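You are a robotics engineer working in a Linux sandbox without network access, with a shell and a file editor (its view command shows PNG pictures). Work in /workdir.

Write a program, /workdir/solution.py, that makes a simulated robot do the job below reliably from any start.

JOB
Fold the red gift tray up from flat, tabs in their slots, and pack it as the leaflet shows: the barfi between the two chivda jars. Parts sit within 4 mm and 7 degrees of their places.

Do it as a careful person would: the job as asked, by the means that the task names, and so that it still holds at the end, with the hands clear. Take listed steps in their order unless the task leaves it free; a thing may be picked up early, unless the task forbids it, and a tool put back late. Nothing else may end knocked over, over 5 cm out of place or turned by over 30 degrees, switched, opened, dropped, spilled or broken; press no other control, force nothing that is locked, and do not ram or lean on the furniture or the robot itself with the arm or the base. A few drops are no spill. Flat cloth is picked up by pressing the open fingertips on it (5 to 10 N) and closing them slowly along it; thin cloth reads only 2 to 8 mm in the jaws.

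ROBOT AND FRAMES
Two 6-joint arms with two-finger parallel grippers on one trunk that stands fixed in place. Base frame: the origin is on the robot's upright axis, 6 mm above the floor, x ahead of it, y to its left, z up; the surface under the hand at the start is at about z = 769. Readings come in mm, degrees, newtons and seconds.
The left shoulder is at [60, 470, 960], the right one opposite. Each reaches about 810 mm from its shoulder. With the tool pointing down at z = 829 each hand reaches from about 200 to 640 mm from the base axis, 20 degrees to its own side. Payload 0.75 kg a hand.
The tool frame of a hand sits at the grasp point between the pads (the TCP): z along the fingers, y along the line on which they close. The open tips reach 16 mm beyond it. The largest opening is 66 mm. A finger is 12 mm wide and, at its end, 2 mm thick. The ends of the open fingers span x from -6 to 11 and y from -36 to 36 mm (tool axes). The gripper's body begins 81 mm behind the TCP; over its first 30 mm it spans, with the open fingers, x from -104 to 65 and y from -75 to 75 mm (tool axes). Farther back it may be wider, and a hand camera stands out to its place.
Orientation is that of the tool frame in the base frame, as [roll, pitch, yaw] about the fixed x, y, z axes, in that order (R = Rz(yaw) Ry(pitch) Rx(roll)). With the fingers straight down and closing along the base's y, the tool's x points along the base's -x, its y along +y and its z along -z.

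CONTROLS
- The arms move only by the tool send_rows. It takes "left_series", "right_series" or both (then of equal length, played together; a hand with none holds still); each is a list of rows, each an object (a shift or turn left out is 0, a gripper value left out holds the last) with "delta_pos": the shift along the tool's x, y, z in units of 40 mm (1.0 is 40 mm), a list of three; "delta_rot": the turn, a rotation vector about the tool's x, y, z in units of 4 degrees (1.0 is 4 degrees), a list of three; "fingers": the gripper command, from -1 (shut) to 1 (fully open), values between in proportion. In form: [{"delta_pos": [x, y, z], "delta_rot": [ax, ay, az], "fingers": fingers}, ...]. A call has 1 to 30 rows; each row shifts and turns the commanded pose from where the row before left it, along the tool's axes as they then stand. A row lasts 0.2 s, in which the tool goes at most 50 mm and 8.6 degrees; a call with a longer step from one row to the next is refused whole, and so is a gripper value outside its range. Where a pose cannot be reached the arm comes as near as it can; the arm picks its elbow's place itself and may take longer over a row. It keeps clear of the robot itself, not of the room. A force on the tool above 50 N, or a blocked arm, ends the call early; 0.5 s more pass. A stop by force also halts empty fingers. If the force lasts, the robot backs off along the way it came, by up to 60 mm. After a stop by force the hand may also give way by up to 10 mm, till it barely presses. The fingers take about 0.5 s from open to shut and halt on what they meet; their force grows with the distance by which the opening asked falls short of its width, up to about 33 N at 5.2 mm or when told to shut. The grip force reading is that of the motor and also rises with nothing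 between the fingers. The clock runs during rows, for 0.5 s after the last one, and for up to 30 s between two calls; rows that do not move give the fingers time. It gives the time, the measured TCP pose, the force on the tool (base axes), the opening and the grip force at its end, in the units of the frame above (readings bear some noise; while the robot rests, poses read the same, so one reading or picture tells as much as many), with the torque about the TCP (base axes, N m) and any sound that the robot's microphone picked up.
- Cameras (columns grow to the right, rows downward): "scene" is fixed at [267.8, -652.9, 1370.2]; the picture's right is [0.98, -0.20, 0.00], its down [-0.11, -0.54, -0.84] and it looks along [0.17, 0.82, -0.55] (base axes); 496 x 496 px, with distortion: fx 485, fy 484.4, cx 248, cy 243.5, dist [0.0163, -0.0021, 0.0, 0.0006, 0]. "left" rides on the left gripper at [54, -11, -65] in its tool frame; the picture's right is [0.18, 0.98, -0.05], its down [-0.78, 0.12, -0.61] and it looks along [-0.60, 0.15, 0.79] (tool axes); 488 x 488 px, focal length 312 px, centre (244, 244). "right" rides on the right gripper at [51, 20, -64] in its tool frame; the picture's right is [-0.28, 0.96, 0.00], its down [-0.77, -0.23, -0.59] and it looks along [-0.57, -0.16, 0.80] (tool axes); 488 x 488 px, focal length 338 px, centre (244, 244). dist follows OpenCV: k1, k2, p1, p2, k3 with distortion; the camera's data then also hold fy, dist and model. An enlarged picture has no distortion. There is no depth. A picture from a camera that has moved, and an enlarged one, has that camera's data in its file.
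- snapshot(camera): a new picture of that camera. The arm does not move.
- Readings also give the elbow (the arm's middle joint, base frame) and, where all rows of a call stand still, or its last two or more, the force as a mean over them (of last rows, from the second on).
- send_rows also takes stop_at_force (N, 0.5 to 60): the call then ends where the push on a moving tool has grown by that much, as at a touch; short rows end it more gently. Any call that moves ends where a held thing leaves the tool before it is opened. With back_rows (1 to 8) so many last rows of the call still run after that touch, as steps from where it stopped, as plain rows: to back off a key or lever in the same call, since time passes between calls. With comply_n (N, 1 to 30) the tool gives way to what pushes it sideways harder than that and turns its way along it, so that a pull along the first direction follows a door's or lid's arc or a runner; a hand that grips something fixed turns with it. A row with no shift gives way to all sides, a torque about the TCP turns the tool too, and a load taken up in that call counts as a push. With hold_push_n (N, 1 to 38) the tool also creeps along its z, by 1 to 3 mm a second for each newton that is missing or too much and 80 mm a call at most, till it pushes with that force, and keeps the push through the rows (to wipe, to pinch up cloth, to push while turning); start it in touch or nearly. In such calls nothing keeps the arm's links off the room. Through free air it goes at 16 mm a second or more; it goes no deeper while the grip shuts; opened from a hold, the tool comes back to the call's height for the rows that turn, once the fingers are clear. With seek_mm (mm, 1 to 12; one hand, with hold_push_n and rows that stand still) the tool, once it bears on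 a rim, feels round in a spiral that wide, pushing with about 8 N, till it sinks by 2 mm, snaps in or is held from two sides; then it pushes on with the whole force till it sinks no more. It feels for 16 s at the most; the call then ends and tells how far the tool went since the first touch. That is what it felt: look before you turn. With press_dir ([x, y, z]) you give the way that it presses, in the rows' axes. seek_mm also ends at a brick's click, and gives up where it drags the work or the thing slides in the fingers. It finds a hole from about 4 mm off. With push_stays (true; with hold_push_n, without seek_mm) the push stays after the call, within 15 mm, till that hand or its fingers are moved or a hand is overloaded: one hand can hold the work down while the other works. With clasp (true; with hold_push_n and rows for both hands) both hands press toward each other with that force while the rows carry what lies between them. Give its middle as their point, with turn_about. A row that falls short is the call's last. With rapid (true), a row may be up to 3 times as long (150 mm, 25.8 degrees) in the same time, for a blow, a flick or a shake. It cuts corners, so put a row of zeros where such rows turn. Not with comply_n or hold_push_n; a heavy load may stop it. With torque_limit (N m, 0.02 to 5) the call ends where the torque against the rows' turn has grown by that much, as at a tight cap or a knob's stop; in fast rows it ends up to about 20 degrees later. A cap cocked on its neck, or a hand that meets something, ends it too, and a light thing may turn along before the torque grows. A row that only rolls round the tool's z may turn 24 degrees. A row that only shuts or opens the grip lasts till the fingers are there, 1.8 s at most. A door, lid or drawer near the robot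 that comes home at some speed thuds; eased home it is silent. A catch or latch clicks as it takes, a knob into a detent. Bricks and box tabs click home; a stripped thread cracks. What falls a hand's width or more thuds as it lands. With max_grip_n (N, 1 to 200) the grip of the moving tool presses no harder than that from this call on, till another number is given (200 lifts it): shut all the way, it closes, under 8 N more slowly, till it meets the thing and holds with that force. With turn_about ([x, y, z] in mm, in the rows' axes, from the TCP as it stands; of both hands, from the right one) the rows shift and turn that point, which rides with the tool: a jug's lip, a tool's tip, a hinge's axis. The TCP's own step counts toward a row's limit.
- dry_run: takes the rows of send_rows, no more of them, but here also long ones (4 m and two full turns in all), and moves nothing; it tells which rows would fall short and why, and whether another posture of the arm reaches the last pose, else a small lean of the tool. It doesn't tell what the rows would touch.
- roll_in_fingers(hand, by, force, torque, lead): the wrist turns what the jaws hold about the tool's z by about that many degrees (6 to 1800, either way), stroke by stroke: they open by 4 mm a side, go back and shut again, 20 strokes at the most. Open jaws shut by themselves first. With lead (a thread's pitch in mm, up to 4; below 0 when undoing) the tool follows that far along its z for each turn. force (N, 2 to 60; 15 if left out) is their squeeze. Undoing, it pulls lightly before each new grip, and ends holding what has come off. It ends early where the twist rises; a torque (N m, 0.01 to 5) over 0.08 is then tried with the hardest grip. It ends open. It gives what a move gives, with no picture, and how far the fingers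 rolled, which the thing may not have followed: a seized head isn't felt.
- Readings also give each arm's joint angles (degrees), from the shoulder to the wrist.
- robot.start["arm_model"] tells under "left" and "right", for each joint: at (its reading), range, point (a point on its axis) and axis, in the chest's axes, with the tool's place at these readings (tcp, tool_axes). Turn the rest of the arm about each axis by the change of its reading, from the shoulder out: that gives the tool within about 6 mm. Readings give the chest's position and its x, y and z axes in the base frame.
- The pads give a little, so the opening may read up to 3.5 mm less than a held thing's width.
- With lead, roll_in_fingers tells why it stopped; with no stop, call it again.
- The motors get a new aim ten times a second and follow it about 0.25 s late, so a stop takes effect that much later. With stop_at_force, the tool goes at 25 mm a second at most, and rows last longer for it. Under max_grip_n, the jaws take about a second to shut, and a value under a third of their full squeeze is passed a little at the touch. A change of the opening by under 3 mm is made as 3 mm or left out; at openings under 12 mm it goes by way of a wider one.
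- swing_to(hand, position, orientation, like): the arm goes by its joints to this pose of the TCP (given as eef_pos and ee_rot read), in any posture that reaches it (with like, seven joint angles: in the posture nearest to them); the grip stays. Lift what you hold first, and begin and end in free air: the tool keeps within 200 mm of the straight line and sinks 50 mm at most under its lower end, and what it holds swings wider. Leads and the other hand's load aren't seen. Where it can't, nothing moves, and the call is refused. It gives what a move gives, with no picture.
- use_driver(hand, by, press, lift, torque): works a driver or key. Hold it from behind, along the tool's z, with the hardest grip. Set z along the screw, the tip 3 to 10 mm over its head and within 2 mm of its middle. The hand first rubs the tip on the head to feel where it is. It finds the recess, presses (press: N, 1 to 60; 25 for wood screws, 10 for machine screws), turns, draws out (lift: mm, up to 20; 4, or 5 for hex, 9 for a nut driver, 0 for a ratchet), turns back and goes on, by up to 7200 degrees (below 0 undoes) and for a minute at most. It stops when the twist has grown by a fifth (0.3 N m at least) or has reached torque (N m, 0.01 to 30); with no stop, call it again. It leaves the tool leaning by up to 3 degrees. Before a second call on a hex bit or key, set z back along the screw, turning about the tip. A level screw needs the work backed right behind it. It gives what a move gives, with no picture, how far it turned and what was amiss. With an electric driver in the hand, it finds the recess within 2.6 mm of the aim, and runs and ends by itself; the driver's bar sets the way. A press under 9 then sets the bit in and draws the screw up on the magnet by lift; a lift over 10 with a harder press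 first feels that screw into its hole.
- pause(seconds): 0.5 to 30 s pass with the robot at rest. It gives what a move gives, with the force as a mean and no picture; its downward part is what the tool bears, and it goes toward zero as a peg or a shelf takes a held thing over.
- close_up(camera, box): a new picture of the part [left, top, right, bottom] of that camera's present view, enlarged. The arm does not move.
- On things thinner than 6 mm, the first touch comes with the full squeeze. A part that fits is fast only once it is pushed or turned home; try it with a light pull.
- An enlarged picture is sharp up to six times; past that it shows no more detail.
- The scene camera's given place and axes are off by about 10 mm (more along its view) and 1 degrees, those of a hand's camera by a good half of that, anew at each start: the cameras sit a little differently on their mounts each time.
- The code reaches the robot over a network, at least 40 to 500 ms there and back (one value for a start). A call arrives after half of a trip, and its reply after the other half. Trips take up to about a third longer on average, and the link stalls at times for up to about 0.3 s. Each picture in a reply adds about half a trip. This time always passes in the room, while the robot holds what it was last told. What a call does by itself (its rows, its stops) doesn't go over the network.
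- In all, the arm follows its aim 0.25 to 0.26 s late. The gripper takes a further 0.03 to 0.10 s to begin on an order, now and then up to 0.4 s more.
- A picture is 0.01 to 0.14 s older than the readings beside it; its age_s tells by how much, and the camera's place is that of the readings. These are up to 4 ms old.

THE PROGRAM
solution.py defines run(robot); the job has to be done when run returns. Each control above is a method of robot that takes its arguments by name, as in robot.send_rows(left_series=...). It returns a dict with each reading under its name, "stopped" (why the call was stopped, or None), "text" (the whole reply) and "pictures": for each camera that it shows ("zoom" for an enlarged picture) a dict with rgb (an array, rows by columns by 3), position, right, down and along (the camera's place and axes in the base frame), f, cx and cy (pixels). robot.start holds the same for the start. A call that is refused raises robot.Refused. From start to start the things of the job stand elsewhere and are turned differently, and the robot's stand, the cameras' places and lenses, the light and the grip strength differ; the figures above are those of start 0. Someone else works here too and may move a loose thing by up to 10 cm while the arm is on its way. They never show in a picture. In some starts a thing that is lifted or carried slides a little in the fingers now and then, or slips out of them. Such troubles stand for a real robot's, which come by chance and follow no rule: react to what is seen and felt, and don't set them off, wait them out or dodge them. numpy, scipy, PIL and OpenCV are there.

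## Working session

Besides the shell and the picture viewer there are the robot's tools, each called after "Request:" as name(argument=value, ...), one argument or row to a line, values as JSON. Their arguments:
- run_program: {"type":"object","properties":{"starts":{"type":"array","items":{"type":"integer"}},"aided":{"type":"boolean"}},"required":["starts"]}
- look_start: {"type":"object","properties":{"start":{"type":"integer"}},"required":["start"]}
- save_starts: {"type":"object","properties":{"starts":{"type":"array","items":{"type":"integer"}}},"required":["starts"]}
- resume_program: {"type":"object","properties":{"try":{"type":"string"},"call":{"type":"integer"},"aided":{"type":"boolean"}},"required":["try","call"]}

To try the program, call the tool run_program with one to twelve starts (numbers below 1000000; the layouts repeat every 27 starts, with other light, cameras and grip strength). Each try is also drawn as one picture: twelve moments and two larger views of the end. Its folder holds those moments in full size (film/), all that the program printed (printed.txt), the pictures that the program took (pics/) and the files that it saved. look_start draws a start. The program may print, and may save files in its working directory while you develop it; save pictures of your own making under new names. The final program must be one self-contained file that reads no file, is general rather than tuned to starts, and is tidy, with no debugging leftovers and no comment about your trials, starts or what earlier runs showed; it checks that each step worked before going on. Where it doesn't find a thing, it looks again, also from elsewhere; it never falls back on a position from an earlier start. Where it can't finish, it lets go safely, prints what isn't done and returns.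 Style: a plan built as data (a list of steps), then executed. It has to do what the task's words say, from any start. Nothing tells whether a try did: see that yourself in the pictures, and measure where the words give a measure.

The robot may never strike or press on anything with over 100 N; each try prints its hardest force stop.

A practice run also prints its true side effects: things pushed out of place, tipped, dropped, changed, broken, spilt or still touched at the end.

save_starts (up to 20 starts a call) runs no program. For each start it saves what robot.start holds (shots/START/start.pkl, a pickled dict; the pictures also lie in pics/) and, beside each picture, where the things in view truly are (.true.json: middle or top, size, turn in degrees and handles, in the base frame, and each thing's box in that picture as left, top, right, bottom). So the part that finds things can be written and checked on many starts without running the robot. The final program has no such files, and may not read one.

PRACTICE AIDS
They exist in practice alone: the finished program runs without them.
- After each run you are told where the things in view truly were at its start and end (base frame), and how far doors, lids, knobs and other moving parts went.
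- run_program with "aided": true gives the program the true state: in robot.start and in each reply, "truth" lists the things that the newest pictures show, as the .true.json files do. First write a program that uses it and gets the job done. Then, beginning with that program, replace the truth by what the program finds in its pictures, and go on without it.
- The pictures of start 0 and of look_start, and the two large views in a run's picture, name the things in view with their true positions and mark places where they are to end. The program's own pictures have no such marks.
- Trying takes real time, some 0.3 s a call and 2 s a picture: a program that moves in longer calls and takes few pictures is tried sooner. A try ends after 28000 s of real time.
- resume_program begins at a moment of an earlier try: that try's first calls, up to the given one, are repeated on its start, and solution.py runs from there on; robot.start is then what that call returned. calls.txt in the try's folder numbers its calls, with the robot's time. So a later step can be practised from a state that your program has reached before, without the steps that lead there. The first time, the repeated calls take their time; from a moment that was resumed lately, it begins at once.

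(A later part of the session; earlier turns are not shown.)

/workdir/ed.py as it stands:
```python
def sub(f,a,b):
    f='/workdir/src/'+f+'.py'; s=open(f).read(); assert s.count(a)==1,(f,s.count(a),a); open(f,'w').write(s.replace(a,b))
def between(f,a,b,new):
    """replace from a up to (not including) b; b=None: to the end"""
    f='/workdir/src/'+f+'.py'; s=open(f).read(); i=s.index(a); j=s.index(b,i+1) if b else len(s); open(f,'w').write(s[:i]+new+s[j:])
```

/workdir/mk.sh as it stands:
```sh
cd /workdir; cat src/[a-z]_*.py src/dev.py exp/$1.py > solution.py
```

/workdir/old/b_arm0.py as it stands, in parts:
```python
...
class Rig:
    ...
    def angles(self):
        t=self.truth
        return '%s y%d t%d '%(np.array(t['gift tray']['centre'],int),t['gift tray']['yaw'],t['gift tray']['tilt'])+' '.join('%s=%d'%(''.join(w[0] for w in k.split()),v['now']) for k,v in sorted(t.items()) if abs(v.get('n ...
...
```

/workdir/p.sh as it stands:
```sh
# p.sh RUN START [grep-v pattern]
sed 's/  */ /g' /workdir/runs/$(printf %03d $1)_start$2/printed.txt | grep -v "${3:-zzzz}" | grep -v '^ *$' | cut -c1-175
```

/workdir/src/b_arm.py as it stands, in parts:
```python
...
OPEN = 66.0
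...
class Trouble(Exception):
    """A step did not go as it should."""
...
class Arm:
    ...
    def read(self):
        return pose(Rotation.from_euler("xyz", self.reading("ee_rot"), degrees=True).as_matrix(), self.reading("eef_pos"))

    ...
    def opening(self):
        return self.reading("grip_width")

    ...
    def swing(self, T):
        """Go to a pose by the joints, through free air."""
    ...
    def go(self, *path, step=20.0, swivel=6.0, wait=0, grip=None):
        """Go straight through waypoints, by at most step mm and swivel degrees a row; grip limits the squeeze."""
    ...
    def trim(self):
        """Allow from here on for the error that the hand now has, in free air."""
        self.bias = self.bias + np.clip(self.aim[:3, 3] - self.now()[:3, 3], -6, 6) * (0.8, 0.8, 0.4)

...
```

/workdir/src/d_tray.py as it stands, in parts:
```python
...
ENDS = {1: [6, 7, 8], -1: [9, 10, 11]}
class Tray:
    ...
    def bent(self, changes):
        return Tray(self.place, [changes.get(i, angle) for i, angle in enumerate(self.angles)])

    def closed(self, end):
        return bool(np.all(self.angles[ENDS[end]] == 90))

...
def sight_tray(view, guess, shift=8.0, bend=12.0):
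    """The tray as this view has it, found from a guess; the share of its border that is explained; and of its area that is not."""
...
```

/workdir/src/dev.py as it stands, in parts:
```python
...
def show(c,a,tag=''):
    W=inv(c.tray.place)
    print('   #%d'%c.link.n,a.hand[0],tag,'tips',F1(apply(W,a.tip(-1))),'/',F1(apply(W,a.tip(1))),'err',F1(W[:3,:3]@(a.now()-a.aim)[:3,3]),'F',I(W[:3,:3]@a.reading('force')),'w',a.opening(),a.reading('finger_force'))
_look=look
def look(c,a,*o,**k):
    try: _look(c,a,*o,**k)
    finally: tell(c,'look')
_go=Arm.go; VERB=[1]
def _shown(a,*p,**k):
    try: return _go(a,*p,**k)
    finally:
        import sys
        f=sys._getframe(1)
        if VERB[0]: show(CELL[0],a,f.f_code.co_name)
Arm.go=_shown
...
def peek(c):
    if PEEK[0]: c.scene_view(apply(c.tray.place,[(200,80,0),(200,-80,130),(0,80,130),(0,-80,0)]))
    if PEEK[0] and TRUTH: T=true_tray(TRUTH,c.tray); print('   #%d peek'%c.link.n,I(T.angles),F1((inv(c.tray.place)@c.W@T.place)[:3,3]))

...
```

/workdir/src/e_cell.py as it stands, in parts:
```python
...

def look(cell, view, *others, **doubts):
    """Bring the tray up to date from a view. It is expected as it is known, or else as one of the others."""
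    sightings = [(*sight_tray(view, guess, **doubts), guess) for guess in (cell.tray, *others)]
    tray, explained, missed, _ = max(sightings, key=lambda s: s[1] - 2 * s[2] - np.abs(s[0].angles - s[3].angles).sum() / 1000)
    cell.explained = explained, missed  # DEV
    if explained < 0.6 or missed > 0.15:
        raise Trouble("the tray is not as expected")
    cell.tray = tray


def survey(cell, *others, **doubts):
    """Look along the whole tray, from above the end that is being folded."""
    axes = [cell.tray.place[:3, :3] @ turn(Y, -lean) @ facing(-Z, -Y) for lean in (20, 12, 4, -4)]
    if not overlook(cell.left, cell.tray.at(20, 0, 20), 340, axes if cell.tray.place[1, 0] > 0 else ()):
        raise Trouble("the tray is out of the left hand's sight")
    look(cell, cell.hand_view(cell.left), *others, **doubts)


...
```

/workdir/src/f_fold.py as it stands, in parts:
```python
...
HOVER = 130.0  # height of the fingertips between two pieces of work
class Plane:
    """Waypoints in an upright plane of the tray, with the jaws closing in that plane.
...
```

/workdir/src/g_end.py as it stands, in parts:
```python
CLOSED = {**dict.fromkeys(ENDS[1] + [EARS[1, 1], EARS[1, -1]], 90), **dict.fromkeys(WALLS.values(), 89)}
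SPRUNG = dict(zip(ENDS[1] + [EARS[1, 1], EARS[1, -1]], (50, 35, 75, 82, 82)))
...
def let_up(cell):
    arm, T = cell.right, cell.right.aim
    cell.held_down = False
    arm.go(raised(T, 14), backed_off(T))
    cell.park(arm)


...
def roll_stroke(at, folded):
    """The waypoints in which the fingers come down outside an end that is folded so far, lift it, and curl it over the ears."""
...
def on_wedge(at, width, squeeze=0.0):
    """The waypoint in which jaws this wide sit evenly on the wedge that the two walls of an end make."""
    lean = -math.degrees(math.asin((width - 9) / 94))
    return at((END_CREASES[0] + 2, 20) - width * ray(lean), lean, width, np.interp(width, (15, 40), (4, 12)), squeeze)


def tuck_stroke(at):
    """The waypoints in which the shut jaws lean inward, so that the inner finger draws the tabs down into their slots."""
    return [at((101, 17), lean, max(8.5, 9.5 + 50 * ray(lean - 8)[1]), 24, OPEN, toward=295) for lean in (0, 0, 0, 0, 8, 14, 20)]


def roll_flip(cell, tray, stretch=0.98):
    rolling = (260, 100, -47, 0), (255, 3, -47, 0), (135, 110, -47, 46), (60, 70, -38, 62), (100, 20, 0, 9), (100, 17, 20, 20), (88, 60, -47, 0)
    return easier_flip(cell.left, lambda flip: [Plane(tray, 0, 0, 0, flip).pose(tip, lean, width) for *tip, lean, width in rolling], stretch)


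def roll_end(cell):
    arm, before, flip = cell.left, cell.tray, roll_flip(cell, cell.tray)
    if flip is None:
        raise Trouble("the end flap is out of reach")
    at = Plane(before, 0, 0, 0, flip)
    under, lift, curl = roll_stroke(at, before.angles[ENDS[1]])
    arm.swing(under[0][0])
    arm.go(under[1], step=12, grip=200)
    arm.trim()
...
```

```bash
cd /workdir; sh p.sh 75 5 ' r \| lower \| rise \| grip \|close_in' | head -120
```

```text
#306 t652 look at 409 186 102 | 94 89 82 82 88 90 57 36 82 86 90 90 | ex 95 2 || err 4.5 -0.3 0.0 -0.2 | 88 88 86 86 90 90 50 40 77 90 94 86
> bring the tray within reach
 glance 0.86 0.01 4.9 0.6
 #309 l slide tips 9.9 42.5 76.1 / 8.6 108.5 76.4 err 1.2 0.9 0.3 F 0 -2 4 w 66.0 0.0
 #310 l slide tips 6.5 65.1 37.4 / 6.5 67.1 37.4 err -1.6 -0.6 -0.5 F 7 5 3 w 2.0 23.1
 #311 l slide tips 5.2 65.1 40.6 / 5.5 67.1 40.6 err -2.7 -0.5 -0.4 F -4 -1 -5 w 2.0 22.9
 #312 l slide tips 1.2 47.7 38.5 / 1.4 87.7 38.5 err -3.2 -1.4 0.5 F 3 3 3 w 40.0 0.0
#316 t674 look at 413 170 92 | 95 90 82 82 88 90 55 36 87 87 90 90 | ex 96 2 || err 2.9 -1.8 0.0 -0.4 | 89 88 86 86 90 90 50 40 77 90 94 86
> hold the tray down
 glance 0.96 0.02 0.1 0.0
> close the other end, tabs in their slots
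 #324 l roll_end tips 99.9 0.2 85.8 / 162.4 0.3 64.6 err 0.3 0.3 -0.1 F -1 -1 4 w 66.0 0.0
 #325 l roll_end tips 100.0 -0.7 66.1 / 162.5 -0.3 45.0 err 0.4 -0.4 0.2 F -1 -2 3 w 66.0 0.1
 #326 l roll_end tips 97.3 -7.2 64.7 / 142.4 -6.0 56.8 err 10.9 -6.4 4.6 F 12 11 13 w 45.8 0.1
 #327 peek 89 88 116 115 90 90 50 41 80 90 94 86 -6.0 -1.1 0.0
 #328 l roll_end tips 97.5 -22.7 55.7 / 148.8 -20.9 23.6 err 36.5 -20.8 0.4 F 18 -7 13 w 60.6 6.6
 #329 peek 89 88 80 80 90 90 14 121 7 90 94 86 -15.0 -0.9 0.0
 #330 l roll_end tips 93.6 -20.9 54.0 / 149.4 -20.0 18.8 err 36.4 -19.5 -0.6 F 17 -3 18 w 66.0 9.3
 #331 l roll_end tips 99.8 -16.8 45.8 / 149.1 -16.0 12.4 err 39.7 -15.7 -10.3 F 17 -4 5 w 59.6 22.9
 #332 peek 89 90 81 82 90 90 4 136 3 90 94 86 -15.9 1.2 0.0
 #333 l roll_end tips 94.1 -15.7 45.6 / 148.8 -13.5 11.7 err 36.3 -13.9 -8.4 F 17 -1 -3 w 64.4 6.1
 #334 l roll_end tips 91.4 2.6 31.8 / 91.4 2.6 31.8 err 6.8 2.5 -7.0 F -1 -3 3 w 0.0 18.0
 #335 peek 89 90 90 90 90 90 12 104 43 90 94 85 -51.6 14.2 0.0
 #337 l roll_end tips 136.0 2.6 6.6 / 136.0 2.6 6.6 err 25.2 1.8 -14.2 F 6 7 3 w 0.0 17.7
 #338 peek 89 90 76 74 90 90 8 82 42 90 94 85 -51.6 14.2 0.0
 #339 l roll_end tips 120.8 -8.0 16.3 / 147.2 -7.1 25.6 err 22.5 -7.8 -0.8 F 4 -10 -4 w 28.0 0.0
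 #340 l roll_end tips 110.5 -9.4 20.7 / 138.2 -8.5 14.4 err 29.2 -8.9 -6.3 F 10 -10 -1 w 28.4 0.0
 #341 l roll_end tips 110.4 -1.9 19.0 / 110.4 -1.9 19.0 err 13.8 -1.9 -3.9 F 10 6 3 w 0.0 17.9
 #342 peek 89 90 99 100 90 90 26 87 43 90 94 86 -58.7 10.4 0.0
 #343 l roll_end tips 136.2 2.6 6.2 / 136.2 2.6 6.2 err 25.4 1.8 -14.6 F 5 6 3 w 0.0 18.5
 #344 peek 89 90 80 82 90 90 19 81 42 90 94 86 -57.7 10.4 0.0
 #345 l roll_end tips 118.2 -7.8 18.7 / 144.8 -6.8 28.0 err 20.1 -7.5 1.6 F 2 -8 -1 w 28.2 0.0
 #346 l roll_end tips 95.4 -7.5 28.4 / 124.9 -7.0 21.2 err 15.3 -7.0 0.9 F 5 -7 5 w 30.4 0.1
 #347 l roll_end tips 102.4 -2.5 24.7 / 102.4 -2.5 24.7 err 6.8 -2.4 1.3 F 6 6 3 w 0.0 17.1
 #348 peek 88 88 83 83 90 90 36 83 26 90 94 86 -61.8 7.5 0.0
 #349 l roll_end tips 135.3 2.8 6.5 / 135.3 2.8 6.5 err 24.5 2.0 -14.3 F 5 5 2 w 0.0 16.9
 #350 peek 88 88 79 79 90 90 21 81 40 90 94 86 -60.7 8.5 0.0
 #351 l roll_end tips 116.5 -7.3 18.5 / 143.3 -6.6 27.7 err 18.5 -7.2 1.3 F 3 -7 -1 w 28.4 0.1
 #352 l roll_end tips 94.3 -6.1 27.6 / 124.3 -5.6 20.3 err 14.5 -5.7 0.0 F 4 -6 3 w 30.8 0.1
 #353 l roll_end tips 103.1 -2.3 24.5 / 103.1 -2.3 24.5 err 7.7 -2.2 1.0 F 8 5 4 w 0.0 18.2
 #354 peek 88 88 81 81 90 90 30 83 26 90 94 86 -63.8 5.5 0.0
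 #355 l roll_end tips 135.6 3.0 6.3 / 135.6 3.0 6.3 err 24.9 2.2 -14.5 F 6 6 2 w 0.0 18.6
 #356 peek 88 88 76 75 90 90 18 81 39 90 94 86 -62.8 6.5 0.0
 #357 l roll_end tips 116.2 -6.2 16.7 / 143.0 -5.4 26.0 err 18.1 -6.0 -0.4 F 1 -9 -2 w 28.4 0.0
 #358 l roll_end tips 96.6 -5.5 26.4 / 126.2 -5.0 19.3 err 16.5 -5.2 -1.1 F 5 -6 4 w 30.4 0.1
 #359 l roll_end tips 103.7 -1.1 22.8 / 103.7 -1.1 22.8 err 8.1 -1.0 -0.6 F 8 6 3 w 0.0 15.6
 #360 peek 87 87 78 78 90 90 26 84 26 90 94 86 -65.9 3.6 0.0
 #361 l roll_end tips 135.8 1.9 6.9 / 135.8 1.9 6.9 err 25.0 1.1 -13.9 F 5 6 3 w 0.0 16.1
 #362 peek 87 87 76 75 90 90 17 81 38 90 94 86 -65.9 3.6 0.0
 #363 l roll_end tips 114.7 -5.6 17.2 / 141.7 -5.0 26.5 err 16.7 -5.6 0.1 F 2 -8 -3 w 28.6 0.0
 #364 l roll_end tips 94.7 -5.0 26.7 / 124.6 -4.6 19.3 err 15.0 -4.7 -1.0 F 5 -7 4 w 30.8 0.0
 #365 l roll_end tips 102.4 -1.1 23.0 / 102.4 -1.1 23.0 err 6.9 -1.1 -0.5 F 6 7 3 w 0.0 18.0
 #366 peek 87 87 78 78 90 90 26 83 26 90 94 86 -67.9 1.7 0.0
 #367 l roll_end tips 135.8 3.4 7.0 / 135.8 3.4 7.0 err 25.0 2.6 -13.8 F 6 6 4 w 0.0 18.5
 #368 peek 87 87 76 75 90 90 18 81 42 90 94 86 -67.9 1.7 0.0
 #369 l roll_end tips 114.3 -4.5 15.8 / 141.5 -3.7 25.1 err 16.4 -4.4 -1.3 F 2 -6 -4 w 28.8 0.1
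 #370 l roll_end tips 93.5 -3.3 26.7 / 123.8 -2.8 19.2 err 14.1 -3.1 -1.2 F 5 -5 3 w 31.2 0.1
 #371 l roll_end tips 101.5 0.5 22.9 / 101.5 0.5 22.9 err 6.1 0.5 -0.7 F 6 6 1 w 0.0 17.8
 #372 peek 87 86 78 77 90 90 26 83 26 90 94 86 -71.0 -0.2 0.0
 #373 l roll_end tips 135.1 3.2 7.2 / 135.1 3.2 7.2 err 24.3 2.4 -13.6 F 5 7 3 w 0.0 17.4
 #374 peek 87 87 76 75 90 90 19 82 43 90 94 86 -71.0 -0.2 0.0
 #375 l roll_end tips 112.2 -4.1 17.6 / 139.5 -3.3 26.9 err 14.4 -3.9 0.5 F -1 -9 -4 w 28.8 0.1
 #376 l roll_end tips 93.4 -2.6 25.8 / 123.7 -2.3 18.4 err 13.9 -2.5 -2.0 F 4 -6 3 w 31.2 0.0
 #377 l roll_end tips 100.1 1.3 23.1 / 100.1 1.3 23.1 err 4.8 1.3 -0.6 F 5 6 1 w 0.0 17.3
 #378 peek 87 86 78 78 90 90 26 82 26 90 94 86 -73.1 -2.2 0.0
 #379 l roll_end tips 135.8 3.3 7.2 / 135.8 3.3 7.2 err 25.0 2.5 -13.6 F 6 6 4 w 0.0 17.2
 #380 peek 87 87 76 75 90 90 18 83 44 90 94 86 -73.1 -2.2 0.0
 #381 l roll_end tips 111.3 -4.1 17.6 / 138.6 -3.6 26.9 err 13.6 -4.1 0.5 F 0 -9 -2 w 28.8 0.0
 #382 l roll_end tips 92.1 -2.1 26.3 / 123.0 -1.8 18.7 err 12.9 -1.9 -1.6 F 5 -6 2 w 31.8 0.1
 #383 l roll_end tips 100.1 2.6 22.4 / 100.1 2.6 22.4 err 5.1 2.4 -1.5 F 4 5 -1 w 0.0 17.9
 #384 peek 87 87 78 77 90 90 25 82 26 90 94 86 -75.1 -4.1 0.0
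 #385 l roll_end tips 135.5 2.8 7.6 / 135.5 2.8 7.6 err 24.7 2.1 -13.2 F 6 7 3 w 0.0 18.2
 #386 peek 87 87 76 75 90 90 18 83 44 90 94 86 -75.1 -4.1 0.0
 #387 l roll_end tips 111.6 -3.3 16.0 / 139.0 -2.6 25.4 err 13.9 -3.2 -1.1 F 0 -8 -5 w 29.0 0.1
 #388 l roll_end tips 92.6 -1.4 24.7 / 123.6 -1.1 17.1 err 13.5 -1.4 -3.3 F 4 -6 0 w 32.0 0.0
 #389 l roll_end tips 99.8 3.6 21.1 / 99.8 3.6 21.1 err 4.9 3.4 -2.8 F 3 3 -1 w 0.0 17.6
 #390 peek 87 87 77 77 90 90 25 81 26 90 94 86 -78.2 -6.0 0.0
 #391 l roll_end tips 134.2 2.2 10.0 / 134.2 2.2 10.0 err 23.4 1.6 -10.8 F 7 9 9 w 0.0 17.3
 #392 peek 88 88 84 84 90 90 25 83 44 90 94 86 -78.2 -6.0 0.0
 #393 l roll_end tips 111.3 -4.4 18.5 / 138.5 -3.9 27.8 err 13.5 -4.4 1.4 F 2 -7 -1 w 28.8 0.0
 #394 l roll_end tips 84.6 4.4 22.3 / 114.9 4.3 14.9 err 5.1 4.1 -5.5 F -2 -7 -4 w 31.2 0.0
 #395 l roll_end tips 99.9 3.9 18.4 / 99.9 3.9 18.4 err 4.5 3.8 -5.3 F 3 2 -3 w 0.0 17.5
 #396 peek 88 88 81 81 90 90 25 81 26 90 94 86 -81.2 -8.0 0.0
 #397 l roll_end tips 135.8 2.7 9.2 / 135.8 2.7 9.2 err 25.1 1.9 -11.6 F 7 7 6 w 0.0 16.5
 #398 peek 88 88 83 83 90 90 24 84 43 90 94 86 -81.2 -8.0 0.0
 #399 l roll_end tips 108.1 -3.4 18.0 / 135.8 -3.0 27.3 err 10.7 -3.4 1.0 F -1 -7 -3 w 29.2 0.0
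 #400 l roll_end tips 86.8 1.8 71.2 / 86.8 1.8 71.2 err -1.2 1.7 1.2 F -1 -1 3 w 0.0 17.9
 #401 peek 88 88 81 81 90 90 24 81 31 90 94 86 -85.3 -10.8 0.0
 #402 l roll_end tips 104.1 21.5 31.1 / 104.1 21.5 31.1 err 14.8 20.5 -29.9 F -2 -2 2 w 0.0 18.2
 #403 peek 88 88 81 81 90 90 24 81 31 90 94 86 -85.3 -10.8 0.0
 #404 l roll_end tips 87.4 1.0 131.5 / 149.3 0.9 108.6 err -0.6 1.0 1.3 F 1 0 -6 w 66.0 0.2
#406 t860 look at 441 132 73 | 89 90 90 90 88 90 90 90 90 87 90 90 | ex 96 6 || err 49.0 -1.3 0.0 -0.3 | 88 88 81 81 90 90 24 81 31 90 94 86
#409 t866 look at 441 131 72 | 89 91 90 90 88 90 90 90 90 79 90 90 | ex 64 14 || err 48.8 -1.2 0.0 -0.5 | 88 88 81 81 90 90 24 81 31 90 94 86
> bring the tray within reach
 glance 0.74 0.08 1.1 0.0
 #412 l slide tips -1.8 43.5 76.0 / -1.9 109.5 76.1 err -0.1 0.6 0.0 F 0 -1 2 w 66.0 0.2
 #413 l slide tips -2.7 65.3 37.4 / -2.7 67.3 37.4 err -0.8 -1.6 -0.7 F 2 4 2 w 2.0 22.9
 #414 l slide tips 11.8 72.8 40.9 / 11.8 74.8 40.9 err -0.7 1.4 -0.1 F -4 -9 -4 w 2.0 22.8
 #415 l slide tips -2.2 50.5 37.4 / -2.2 90.5 37.6 err -0.5 1.4 -0.5 F -3 -1 3 w 40.0 0.0
#419 t888 look at 443 146 72 | 88 91 90 90 88 90 90 90 90 76 90 90 | ex 62 14 || err 49.2 -2.6 0.0 -0.5 | 89 88 80 79 90 90 20 81 31 90 94 86
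> put the barfi in the middle
#421 t890 seen b 538 -169 10 y5.3 (e -47.5 2.5) | j 369 -225 10 (e -48.5 1.2) | j 463 -218 10 (e -48.4 1.3) || 73b 79j 79j
> put the barfi in the middle
#424 t895 seen b 538 -171 10 y5.3 (e -49.4 2.7) || 97b
#426 t898 seen b 538 -171 10 y5.3 (e -49.5 2.2) || 97b
> put the barfi in the middle
#444 t931 seen b 300 -33 0 y61.9 (e -49.2 2.6) | j 367 -222 10 (e -45.7 3.6) || 65b 61j
#446 t933 seen b 301 -32 0 y61.9 (e -48.1 2.1) || 70b
 #447 l pick_up tips -206.3 111.3 45.7 / -217.2 52.3 45.6 err 0.7 0.3 -0.4 F -1 -1 3 w 60.0 0.0
 #451 l set_down tips -207.8 103.9 91.8 / -216.1 59.9 91.6 err 0.4 0.3 -3.5 F -1 -1 -7 w 44.8 5.6
 #452 l set_down tips 24.9 0.3 92.8 / -19.9 0.4 92.6 err 2.4 1.2 -2.4 F -7 -13 -5 w 44.8 5.8
 #458 l settle tips 26.4 -1.0 22.6 / -18.4 -1.3 22.5 err 3.9 -0.2 2.4 F 3 2 7 w 44.8 6.0
 #459 l settle tips 21.7 -1.4 22.5 / -23.1 -1.4 22.4 err -0.8 -0.5 2.3 F 0 -4 9 w 44.8 6.3
 #460 l settle tips 23.2 0.3 22.5 / -21.6 0.4 22.4 err 0.8 1.3 2.3 F 2 2 8 w 44.8 5.3
 #461 l settle tips 22.1 -1.0 22.4 / -22.7 -1.0 22.1 err -0.4 -0.1 2.1 F 1 0 8 w 44.8 5.6
 #462 l set_down tips 21.6 -2.4 22.0 / -23.2 -2.5 21.8 err -0.9 -1.4 7.2 F 3 3 12 w 44.8 6.6
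 #464 l set_down tips 26.4 -1.6 59.7 / -32.4 -1.7 59.6 err -3.0 -0.7 0.0 F 2 -1 -4 w 58.8 0.0
#467 t973 look at 442 138 72 | 88 92 90 90 88 90 90 90 90 75 90 90 | ex 80 3 || err 42.4 -2.6 0.0 -0.5 | 89 88 80 79 90 90 20 81 31 90 94 86
#467 t973 seen || 31b
#469 t978 look at 439 137 72 | 88 92 90 90 88 90 90 90 90 75 90 90 | ex 41 14 || err 40.7 -0.6 0.0 -0.5 | 89 88 80 79 90 90 20 81 31 90 94 86
```

```bash
cd /workdir && python3 - <<'E'
from ed import *
between('e_cell','def look(','def survey','''def look(cell, view, *others, **doubts):
    """Bring the tray up to date from a view. It is expected as it is known, or else as one of the others.

    It takes a close match for an end to count as newly closed."""
    matches = []
    for guess in (cell.tray, *others):
        tray, explained, missed = sight_tray(view, guess, **doubts)
        least, most = (0.85, 0.06) if guess.closed(1) > cell.tray.closed(1) else (0.6, 0.15)
        cell.explained.append((explained, missed))  # DEV
        if explained > least and missed < most:
            matches.append((explained - 2 * missed - np.abs(tray.angles - guess.angles).sum() / 1000, tray))
    if not matches:
        raise Trouble("the tray is not as expected")
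    cell.tray = max(matches, key=lambda match: match[0])[1]


''')
between('g_end','def roll_end',None,'''def tuck_in(cell, at):
    """Squeeze the two walls of a curled end together, each time drawing the ears a little further down, until the tabs click."""
    arm = cell.left
    for _ in range(12):
        clicks = cell.link.clicks
        arm.go(on_wedge(at, min(arm.opening() + 4, OPEN - 4)), wait=2)
        arm.go(on_wedge(at, arm.opening(), OPEN), step=2, wait=8)
        peek(cell)  # DEV
        if arm.opening() < 5:
            raise Trouble("the end has got out of the fingers")
        if arm.opening() < 13:
            arm.go(*tuck_stroke(at), swivel=2, wait=1)
            peek(cell)  # DEV
            arm.go(at((97, 17), 18, 30, 2), wait=2)
            if cell.link.clicks > clicks:
                return


def roll_end(cell):
    arm, before, flip = cell.left, cell.tray, roll_flip(cell, cell.tray)
    if flip is None:
        raise Trouble("the end flap is out of reach")
    at = Plane(before, 0, 0, 0, flip)
    under, lift, curl = roll_stroke(at, before.angles[ENDS[1]])
    arm.swing(under[0][0])
    arm.go(under[1], step=12, grip=200)
    arm.trim()
    arm.go(*under[2:], step=4)
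    arm.go(*lift)
    peek(cell)  # DEV
    arm.go(*curl, step=5, swivel=3)
    peek(cell)  # DEV
    cell.tray = before.bent(SPRUNG)
    tuck_in(cell, at)
    arm.go(at((90, 30), 5, 34), at((88, 85), -10, 34), at((88, 85), -47), at((88, 70), -47))
    peek(cell)  # DEV
    arm.go(at((88, 63), -47, 0, 8), at((88, 62), -47, 0, 22), at((88, 62), -47, 0, 34), step=4, wait=2)
    peek(cell)  # DEV
    arm.go(at((88, 70), -47), at((88, HOVER), -20, OPEN))
    let_up(cell)
    survey(cell, before.bent(CLOSED), before)
''')
s=open('src/dev.py').read()
s=s.replace("    try: _look(c,a,*o,**k)","    c.explained=[]\n    try: _look(c,a,*o,**k)")
s=s.replace("if VERB[0]: show(","if VERB[0] or f.f_code.co_name in WATCH: show(").replace("VERB=[1]","VERB=[1]; WATCH=['roll_end','tuck_in','settle','set_down','let_go']")
open('src/dev.py','w').write(s)
E
sh mk.sh e8
```

```text
(no output)
```

Request:
run_program(
  starts=[1,3,4,6],
  aided=true,
)

```text
start 1: the program ran to its end; ended at 846 s after 436 calls; force stops 0; side effects: none; picture: runs/076_start1/film.png
truly, at the start (base frame, mm): gift tray middle [449.0, 283.0, 783.0], turned -101.0 degrees; barfi pack middle [541.0, -59.0, 808.0], turned 122.0 degrees; chivda jar middle [371.0, -60.0, 817.0], turned 83.0 degrees; chivda jar middle [447.0, -70.0, 817.0], turned 178.0 degrees; snack board middle [446.0, -80.0, 787.0], turned -87.0 degrees; gift tray right inner wall middle [411.0, 77.0, 783.0], turned to 0.0 degrees (shut 90.0, open 0.0); gift tray right front ear middle [327.0, 167.0, 783.0], turned to 0.0 degrees (shut 90.0, open 0.0); gift tray right wall top middle [417.0, 111.0, 783.0], turned to 0.0 degrees (shut 90.0, open 0.0); gift tray front wall middle [351.0, 301.0, 783.0],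 turned to 0.0 degrees (shut 90.0, open 0.0); gift tray right outer wall middle [424.0, 145.0, 783.0], turned to 0.0 degrees (shut 90.0, open 0.0); gift tray right back ear middle [522.0, 131.0, 783.0], turned to 0.0 degrees (shut 90.0, open 0.0); gift tray back wall middle [548.0, 264.0, 783.0], turned to 0.0 degrees (shut 90.0, open 0.0); gift tray left front ear middle [377.0, 435.0, 783.0], turned to 0.0 degrees (shut 90.0, open 0.0); gift tray left outer wall middle [475.0, 420.0, 783.0], turned to 0.0 degrees (shut 90.0, open 0.0); gift tray left wall top middle [482.0, 455.0, 783.0], turned to 0.0 degrees (shut 90.0, open 0.0); gift tray left back ear middle [572.0, 398.0, 783.0], turned to 0.0 degrees (shut 90.0, open 0.0)
truly, at the end (base frame, mm): gift tray middle [373.0, 250.0, 783.0], turned 60.0 degrees; barfi pack middle [541.0, -59.0, 808.0], turned 122.0 degrees; chivda jar middle [371.0, -60.0, 817.0], turned 83.0 degrees; chivda jar middle [447.0, -70.0, 817.0], turned 178.0 degrees; gift tray back wall middle [313.0, 285.0, 815.0], turned to 89.8 degrees (shut 90.0, open 0.0); gift tray right back ear middle [391.0, 357.0, 813.0], turned to 96.4 degrees (shut 90.0, open 0.0); gift tray left back ear middle [287.0, 178.0, 813.0], turned to 89.6 degrees (shut 90.0, open 0.0); gift tray left wall top middle [320.0, 159.0, 846.0], turned to 94.9 degrees (shut 90.0, open 0.0); gift tray left inner wall middle [322.0, 163.0, 814.0], turned to 84.4 degrees (shut 90.0, open 0.0); gift tray left outer wall middle [318.0, 156.0, 815.0], turned to 89.6 degrees (shut 90.0, open 0.0); gift tray right outer wall middle [443.0, 371.0, 783.0], turned to 0.0 degrees (shut 90.0, open 0.0); gift tray left front ear middle [353.0, 140.0, 813.0], turned to 89.6 degrees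 (shut 90.0, open 0.0); gift tray right wall top middle [461.0, 402.0, 783.0], turned to -0.1 degrees (shut 90.0, open 0.0); gift tray front wall middle [433.0, 216.0, 815.0], turned to 89.5 degrees (shut 90.0, open 0.0); gift tray right inner wall middle [476.0, 428.0, 797.0], turned to 27.5 degrees (shut 90.0, open 0.0); gift tray right front ear middle [505.0, 331.0, 813.0], turned to -8.5 degrees (shut 90.0, open 0.0)
truly, parts that move: gift tray right inner wall turns from 90 (shut) to 0 (open) degrees: 0 at the start, 0 to 59.1 on the way, 27.5 at the end; gift tray right front ear turns from 90 (shut) to 0 (open) degrees: 0 at the start, -25.2 to 2.5 on the way, -8.5 at the end; gift tray right wall top turns from 90 (shut) to 0 (open) degrees: 0 at the start, -2.3 to 3.7 on the way, -0.1 at the end; gift tray front wall turns from 90 (shut) to 0 (open) degrees: 0 at the start, 0 to 146.1 on the way, 89.5 at the end; gift tray right outer wall turns from 90 (shut) to 0 (open) degrees: 0 at the start, -0.2 to 2.6 on the way, 0 at the end; gift tray right back ear turns from 90 (shut) to 0 (open) degrees: 0 at the start, -9.4 to 152.1 on the way, 96.4 at the end; gift tray back wall turns from 90 (shut) to 0 (open) degrees: 0 at the start, 0 to 141.4 on the way, 89.8 at the end; gift tray left front ear turns from 90 (shut) to 0 (open) degrees: 0 at the start, -25.2 to 132.8 on the way, 89.6 at the end

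start 3: the program ran to its end; ended at 109 s after 83 calls; force stops 0; side effects: none; picture: runs/076_start3/film.png
truly, at the start (base frame, mm): gift tray middle [374.0, 204.0, 729.0], turned -81.0 degrees; barfi pack middle [502.0, -153.0, 754.0], turned -178.0 degrees; chivda jar middle [320.0, -140.0, 764.0], turned 36.0 degrees; chivda jar middle [393.0, -166.0, 764.0], turned -110.0 degrees; gift tray right outer wall middle [397.0, 66.0, 729.0], turned to 0.0 degrees (shut 90.0, open 0.0); gift tray back wall middle [474.0, 220.0, 729.0], turned to 0.0 degrees (shut 90.0, open 0.0); gift tray front wall middle [275.0, 187.0, 729.0], turned to 0.0 degrees (shut 90.0, open 0.0); gift tray right back ear middle [494.0, 86.0, 729.0], turned to 0.0 degrees (shut 90.0, open 0.0); gift tray right wall top middle [403.0, 31.0, 729.0], turned to 0.0 degrees (shut 90.0, open 0.0); gift tray right front ear middle [299.0, 53.0, 729.0], turned to 0.0 degrees (shut 90.0, open 0.0); snack board middle [395.0, -151.0, 733.0], turned -95.0 degrees; gift tray right inner wall middle [408.0, -3.0, 729.0], turned to 0.0 degrees (shut 90.0, open 0.0); gift tray left outer wall middle [352.0, 342.0, 729.0], turned to 0.0 degrees (shut 90.0, open 0.0); gift tray left back ear middle [450.0, 354.0, 729.0], turned to 0.0 degrees (shut 90.0, open 0.0); gift tray left front ear middle [254.0, 322.0, 729.0], turned to 0.0 degrees (shut 90.0, open 0.0); gift tray left wall top middle [346.0, 376.0, 729.0], turned to 0.0 degrees (shut 90.0, open 0.0)
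truly, at the end (base frame, mm): gift tray middle [374.0, 204.0, 729.0], turned -81.0 degrees; barfi pack middle [502.0, -153.0, 754.0], turned -178.0 degrees; chivda jar middle [320.0, -140.0, 764.0], turned 36.0 degrees; chivda jar middle [393.0, -166.0, 764.0], turned -110.0 degrees; gift tray left front ear middle [254.0, 322.0, 729.0], turned to 0.0 degrees (shut 90.0, open 0.0); gift tray left inner wall middle [340.0, 410.0, 729.0], turned to 0.0 degrees (shut 90.0, open 0.0); gift tray left wall top middle [346.0, 376.0, 729.0], turned to 0.0 degrees (shut 90.0, open 0.0); gift tray left outer wall middle [352.0, 342.0, 729.0], turned to 0.0 degrees (shut 90.0, open 0.0); gift tray front wall middle [275.0, 187.0, 729.0], turned to 0.0 degrees (shut 90.0, open 0.0); snack board middle [395.0, -151.0, 733.0], turned -95.0 degrees; gift tray left back ear middle [450.0, 354.0, 729.0], turned to 0.0 degrees (shut 90.0, open 0.0)
truly, parts that move: gift tray right outer wall turns from 90 (shut) to 0 (open) degrees: 0 at the start, 0 to 0 on the way, 0 at the end; gift tray back wall turns from 90 (shut) to 0 (open) degrees: 0 at the start, 0 to 0 on the way, 0 at the end; gift tray front wall turns from 90 (shut) to 0 (open) degrees: 0 at the start, 0 to 0 on the way, 0 at the end; gift tray right back ear turns from 90 (shut) to 0 (open) degrees: 0 at the start, 0 to 0 on the way, 0 at the end; gift tray right wall top turns from 90 (shut) to 0 (open) degrees: 0 at the start, 0 to 0 on the way, 0 at the end; gift tray right front ear turns from 90 (shut) to 0 (open) degrees: 0 at the start, 0 to 0 on the way, 0 at the end; gift tray right inner wall turns from 90 (shut) to 0 (open) degrees: 0 at the start, 0 to 0 on the way, 0 at the end; gift tray left outer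 wall turns from 90 (shut) to 0 (open) degrees: 0 at the start, 0 to 0 on the way, 0 at the end

start 4: the program ran to its end; ended at 1061 s after 626 calls; force stops 1, the hardest at 50 N; side effects: none; picture: runs/076_start4/film.png
truly, at the start (base frame, mm): gift tray middle [508.0, 225.0, 785.0], turned -105.0 degrees; barfi pack middle [573.0, -138.0, 810.0], turned -155.0 degrees; chivda jar middle [395.0, -116.0, 820.0], turned -92.0 degrees; chivda jar middle [475.0, -145.0, 820.0], turned 41.0 degrees; gift tray right front ear middle [377.0, 119.0, 785.0], turned to 0.0 degrees (shut 90.0, open 0.0); gift tray front wall middle [411.0, 251.0, 785.0], turned to 0.0 degrees (shut 90.0, open 0.0); gift tray right wall top middle [462.0, 56.0, 785.0], turned to 0.0 degrees (shut 90.0, open 0.0); gift tray right outer wall middle [471.0, 90.0, 785.0], turned to 0.0 degrees (shut 90.0, open 0.0); gift tray right inner wall middle [453.0, 23.0, 785.0], turned to 0.0 degrees (shut 90.0, open 0.0); gift tray right back ear middle [568.0, 67.0, 785.0], turned to 0.0 degrees (shut 90.0, open 0.0); snack board middle [481.0, -121.0, 789.0], turned -94.0 degrees; gift tray left front ear middle [448.0, 382.0, 785.0], turned to 0.0 degrees (shut 90.0, open 0.0)
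truly, at the end (base frame, mm): gift tray middle [450.0, 202.0, 785.0], turned 126.0 degrees; barfi pack middle [387.0, 379.0, 799.0], turned 164.0 degrees; chivda jar middle [370.0, 28.0, 809.0], turned -43.0 degrees; chivda jar middle [487.0, 153.0, 812.0], turned 60.0 degrees; gift tray right wall top middle [389.0, 288.0, 848.0], turned to 94.8 degrees (shut 90.0, open 0.0); gift tray right outer wall middle [387.0, 291.0, 817.0], turned to 89.6 degrees (shut 90.0, open 0.0); gift tray right inner wall middle [391.0, 285.0, 816.0], turned to 84.5 degrees (shut 90.0, open 0.0); gift tray back wall middle [394.0, 162.0, 816.0], turned to 89.7 degrees (shut 90.0, open 0.0); gift tray front wall middle [506.0, 243.0, 816.0], turned to 89.4 degrees (shut 90.0, open 0.0); gift tray left wall top middle [511.0, 117.0, 848.0], turned to 94.4 degrees (shut 90.0, open 0.0); gift tray left outer wall middle [513.0, 114.0, 817.0], turned to 89.6 degrees (shut 90.0, open 0.0)
truly, parts that move: gift tray right front ear turns from 90 (shut) to 0 (open) degrees: 0 at the start, -26.6 to 140.6 on the way, 89.6 at the end; gift tray front wall turns from 90 (shut) to 0 (open) degrees: 0 at the start, 0 to 146.8 on the way, 89.4 at the end; gift tray right wall top turns from 90 (shut) to 0 (open) degrees: 0 at the start, -0.2 to 97.9 on the way, 94.8 at the end; gift tray right outer wall turns from 90 (shut) to 0 (open) degrees: 0 at the start, -0.1 to 90.4 on the way, 89.6 at the end; gift tray right inner wall turns from 90 (shut) to 0 (open) degrees: 0 at the start, -0.1 to 105.7 on the way, 84.5 at the end; gift tray right back ear turns from 90 (shut) to 0 (open) degrees: 0 at the start, -20.1 to 133.1 on the way, 89.6 at the end; gift tray left front ear turns from 90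 (shut) to 0 (open) degrees: 0 at the start, -26.6 to 140 on the way, 89.6 at the end; gift tray left outer wall turns from 90 (shut) to 0 (open) degrees: 0 at the start, -0.2 to 91.7 on the way, 89.6 at the end

start 6: the program ran to its end; ended at 1205 s after 548 calls; force stops 1, the hardest at 50 N; side effects: none; picture: runs/076_start6/film.png
truly, at the start (base frame, mm): gift tray middle [396.0, 333.0, 751.0], turned -86.0 degrees; barfi pack middle [534.0, 7.0, 775.0], turned -173.0 degrees; chivda jar middle [381.0, -123.0, 785.0], turned 45.0 degrees; chivda jar middle [447.0, -74.0, 785.0], turned -130.0 degrees; gift tray front wall middle [295.0, 326.0, 751.0], turned to 0.0 degrees (shut 90.0, open 0.0); gift tray right outer wall middle [405.0, 193.0, 751.0], turned to 0.0 degrees (shut 90.0, open 0.0); gift tray right front ear middle [305.0, 190.0, 751.0], turned to 0.0 degrees (shut 90.0, open 0.0); gift tray right wall top middle [407.0, 158.0, 751.0], turned to 0.0 degrees (shut 90.0, open 0.0); gift tray back wall middle [496.0, 339.0, 751.0], turned to 0.0 degrees (shut 90.0, open 0.0); gift tray right back ear middle [504.0, 203.0, 751.0], turned to 0.0 degrees (shut 90.0, open 0.0); gift tray right inner wall middle [409.0, 124.0, 751.0], turned to 0.0 degrees (shut 90.0, open 0.0); gift tray left outer wall middle [386.0, 472.0, 751.0], turned to 0.0 degrees (shut 90.0, open 0.0); gift tray left front ear middle [288.0, 462.0, 751.0], turned to 0.0 degrees (shut 90.0, open 0.0); snack board middle [471.0, -65.0, 754.0], turned -57.0 degrees; gift tray left wall top middle [384.0, 507.0, 751.0], turned to 0.0 degrees (shut 90.0, open 0.0); gift tray left back ear middle [486.0, 475.0, 751.0], turned to 0.0 degrees (shut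 90.0, open 0.0)
truly, at the end (base frame, mm): gift tray middle [344.0, 254.0, 751.0], turned -97.0 degrees; barfi pack middle [534.0, 7.0, 775.0], turned -173.0 degrees; chivda jar middle [381.0, -123.0, 785.0], turned 45.0 degrees; chivda jar middle [447.0, -74.0, 785.0], turned -130.0 degrees; gift tray right front ear middle [249.0, 129.0, 780.0], turned to -5.8 degrees (shut 90.0, open 0.0); gift tray front wall middle [268.0, 263.0, 782.0], turned to 76.9 degrees (shut 90.0, open 0.0); gift tray right outer wall middle [326.0, 115.0, 751.0], turned to -0.0 degrees (shut 90.0, open 0.0); gift tray right wall top middle [322.0, 81.0, 751.0], turned to 0.3 degrees (shut 90.0, open 0.0); gift tray right inner wall middle [318.0, 46.0, 751.0], turned to 0.1 degrees (shut 90.0, open 0.0); gift tray left front ear middle [311.0, 373.0, 787.0], turned to 73.6 degrees (shut 90.0, open 0.0); gift tray right back ear middle [401.0, 110.0, 781.0], turned to -0.4 degrees (shut 90.0, open 0.0); gift tray left inner wall middle [360.0, 385.0, 815.0], turned to 71.3 degrees (shut 90.0, open 0.0); gift tray back wall middle [418.0, 245.0, 782.0], turned to 79.6 degrees (shut 90.0, open 0.0); gift tray left outer wall middle [360.0, 386.0, 771.0], turned to 39.7 degrees (shut 90.0, open 0.0); gift tray left wall top middle [363.0, 410.0, 795.0], turned to 35.9 degrees (shut 90.0, open 0.0); gift tray left back ear middle [402.0, 361.0, 786.0], turned to 74.3 degrees (shut 90.0, open 0.0)
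truly, parts that move: gift tray front wall turns from 90 (shut) to 0 (open) degrees: 0 at the start, 0 to 144.4 on the way, 76.9 at the end; gift tray right outer wall turns from 90 (shut) to 0 (open) degrees: 0 at the start, 0 to 2.2 on the way, -0 at the end; gift tray right front ear turns from 90 (shut) to 0 (open) degrees: 0 at the start, -20.4 to 5.3 on the way, -5.8 at the end; gift tray right wall top turns from 90 (shut) to 0 (open) degrees: 0 at the start, 0 to 0.3 on the way, 0.3 at the end; gift tray back wall turns from 90 (shut) to 0 (open) degrees: 0 at the start, 0 to 142.8 on the way, 79.6 at the end; gift tray right back ear turns from 90 (shut) to 0 (open) degrees: 0 at the start, -15 to 6.1 on the way, -0.4 at the end; gift tray right inner wall turns from 90 (shut) to 0 (open) degrees: 0 at the start, 0 to 0.1 on the way, 0.1 at the end; gift tray left outer wall turns from 90 (shut) to 0 (open) degrees: 0 at the start, -0.1 to 91.9 on the way, 39.7 at the end
```

```bash
cd /workdir; for d in $(ls runs | tail -4); do echo == $d; grep -h 'Trouble\|FAIL\|  at #\|Not done\|folded and\|STOPPED\|HEARD\|lost' runs/$d/printed.txt | cut -c1-200 | head -20; grep ' look \| seen ' runs/$d/printed.txt | tail -2; done
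```

```text
== 076_start1
  STOPPED stopped in row 22 (left hand): the held thing left the tool; the commanded pose is now the measured one
  STOPPED stopped in row 12 (left hand): the held thing left the tool; the commanded pose is now the measured one
  HEARD click, click
Not done: close the other end, tabs in their slots; bring the tray within reach; put the barfi in the middle; put a jar on one side; put a jar on the other side; have all three in their places.
#422 t817 look at 370 262 60 | 89 90 -2 -8 90 90 -3 0 22 90 90 90 | ex 89 2 97 2 || err 0.7 -1.5 0.0 -0.1 | 90 90 96 -8 90 90 0 0 28 90 95 84
#432 t838 look at 370 262 60 | 89 90 -2 -8 90 90 -3 0 23 90 90 90 | ex 92 2 98 2 || err 1.5 -1.0 0.0 -0.1 | 90 90 96 -8 90 90 0 0 28 90 95 84
== 076_start3
Trouble while trying to raise one long wall half way: there is no place for the tray within reach.
   at #38 [('drag', 1262), ('route', 1255)]
Trouble while trying to raise one long wall half way: there is no place for the tray within reach.
   at #42 [('drag', 1262), ('route', 1255)]
Trouble while trying to raise one long wall half way: there is no place for the tray within reach.
   at #47 [('drag', 1262), ('route', 1255)]
Trouble while trying to raise one long wall half way: there is no place for the tray within reach.
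   at #52 [('drag', 1262), ('route', 1255)]
Trouble while trying to raise one long wall half way: there is no place for the tray within reach.
   at #57 [('drag', 1262), ('route', 1255)]
Trouble while trying to raise one long wall half way: there is no place for the tray within reach.
   at #62 [('drag', 1262), ('route', 1255)]
Trouble while trying to raise one long wall half way: there is no place for the tray within reach.
   at #67 [('drag', 1262), ('route', 1255)]
Trouble while trying to raise one long wall half way: there is no place for the tray within reach.
   at #72 [('drag', 1262), ('route', 1255)]
Trouble while trying to raise one long wall half way: there is no place for the tray within reach.
   at #77 [('drag', 1262), ('route', 1255)]
Trouble while trying to raise one long wall half way: there is no place for the tray within reach.
   at #82 [('drag', 1262), ('route', 1255)]
#77 t100 look at 369 204 100 | 0 0 0 0 0 0 -1 0 2 -1 0 3 | ex 99 1 || err -0.6 -0.0 0.0 -0.0 | 0 0 0 0 0 0 0 0 0 0 0 0
#82 t106 look at 369 205 100 | 0 0 0 0 0 0 -1 0 1 -1 0 2 | ex 99 1 || err -0.1 -0.1 0.0 -0.0 | 0 0 0 0 0 0 0 0 0 0 0 0
== 076_start4
  STOPPED stopped in row 18 (left hand): the force on the tool passed its limit at 50 N (the readings are from after the stop); the commanded pose is now the measured one
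  HEARD click, click
  HEARD click, click
   lost barfi
   lost jar
   lost barfi
Not done: have all three in their places.
#606 t1033 seen b 554 299 0 y26.3 (e 0.6 0.1) || 91b
#608 t1034 seen b 554 299 0 y26.3 (e 0.9 0.2) || 94b
== 076_start6
  STOPPED stopped in row 22 (left hand): the held thing left the tool; the commanded pose is now the measured one
  STOPPED stopped in row 6 (left hand): the force on the tool passed its limit at 50 N (the readings are from after the stop); the commanded pose is now the measured one
Trouble while trying to close one end, tabs in their slots: the left hand was stopped: stopped in row 6 (left hand): the force on the tool passed its limit at 50 N (the readings are from after the sto
   at #389 [('roll_end', 1200), ('go', 344)]
Not done: close one end, tabs in their slots; turn to the other end; close the other end, tabs in their slots; bring the tray within reach; put the barfi in the middle; put a jar on one side; put a ja
#490 t1077 look at 345 268 84 | 78 80 76 73 -7 -1 44 35 73 -1 0 2 | ex 99 2 37 11 99 2 || err -0.0 -0.9 0.0 0.5 | 77 80 78 78 -6 0 45 34 73 0 0 0
#537 t1187 look at 342 263 84 | 77 80 74 73 -7 -1 39 35 73 -1 0 3 | ex 98 2 34 14 98 2 || err 0.4 -1.2 0.0 0.1 | 77 80 74 74 -6 0 40 36 71 0 0 0
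```

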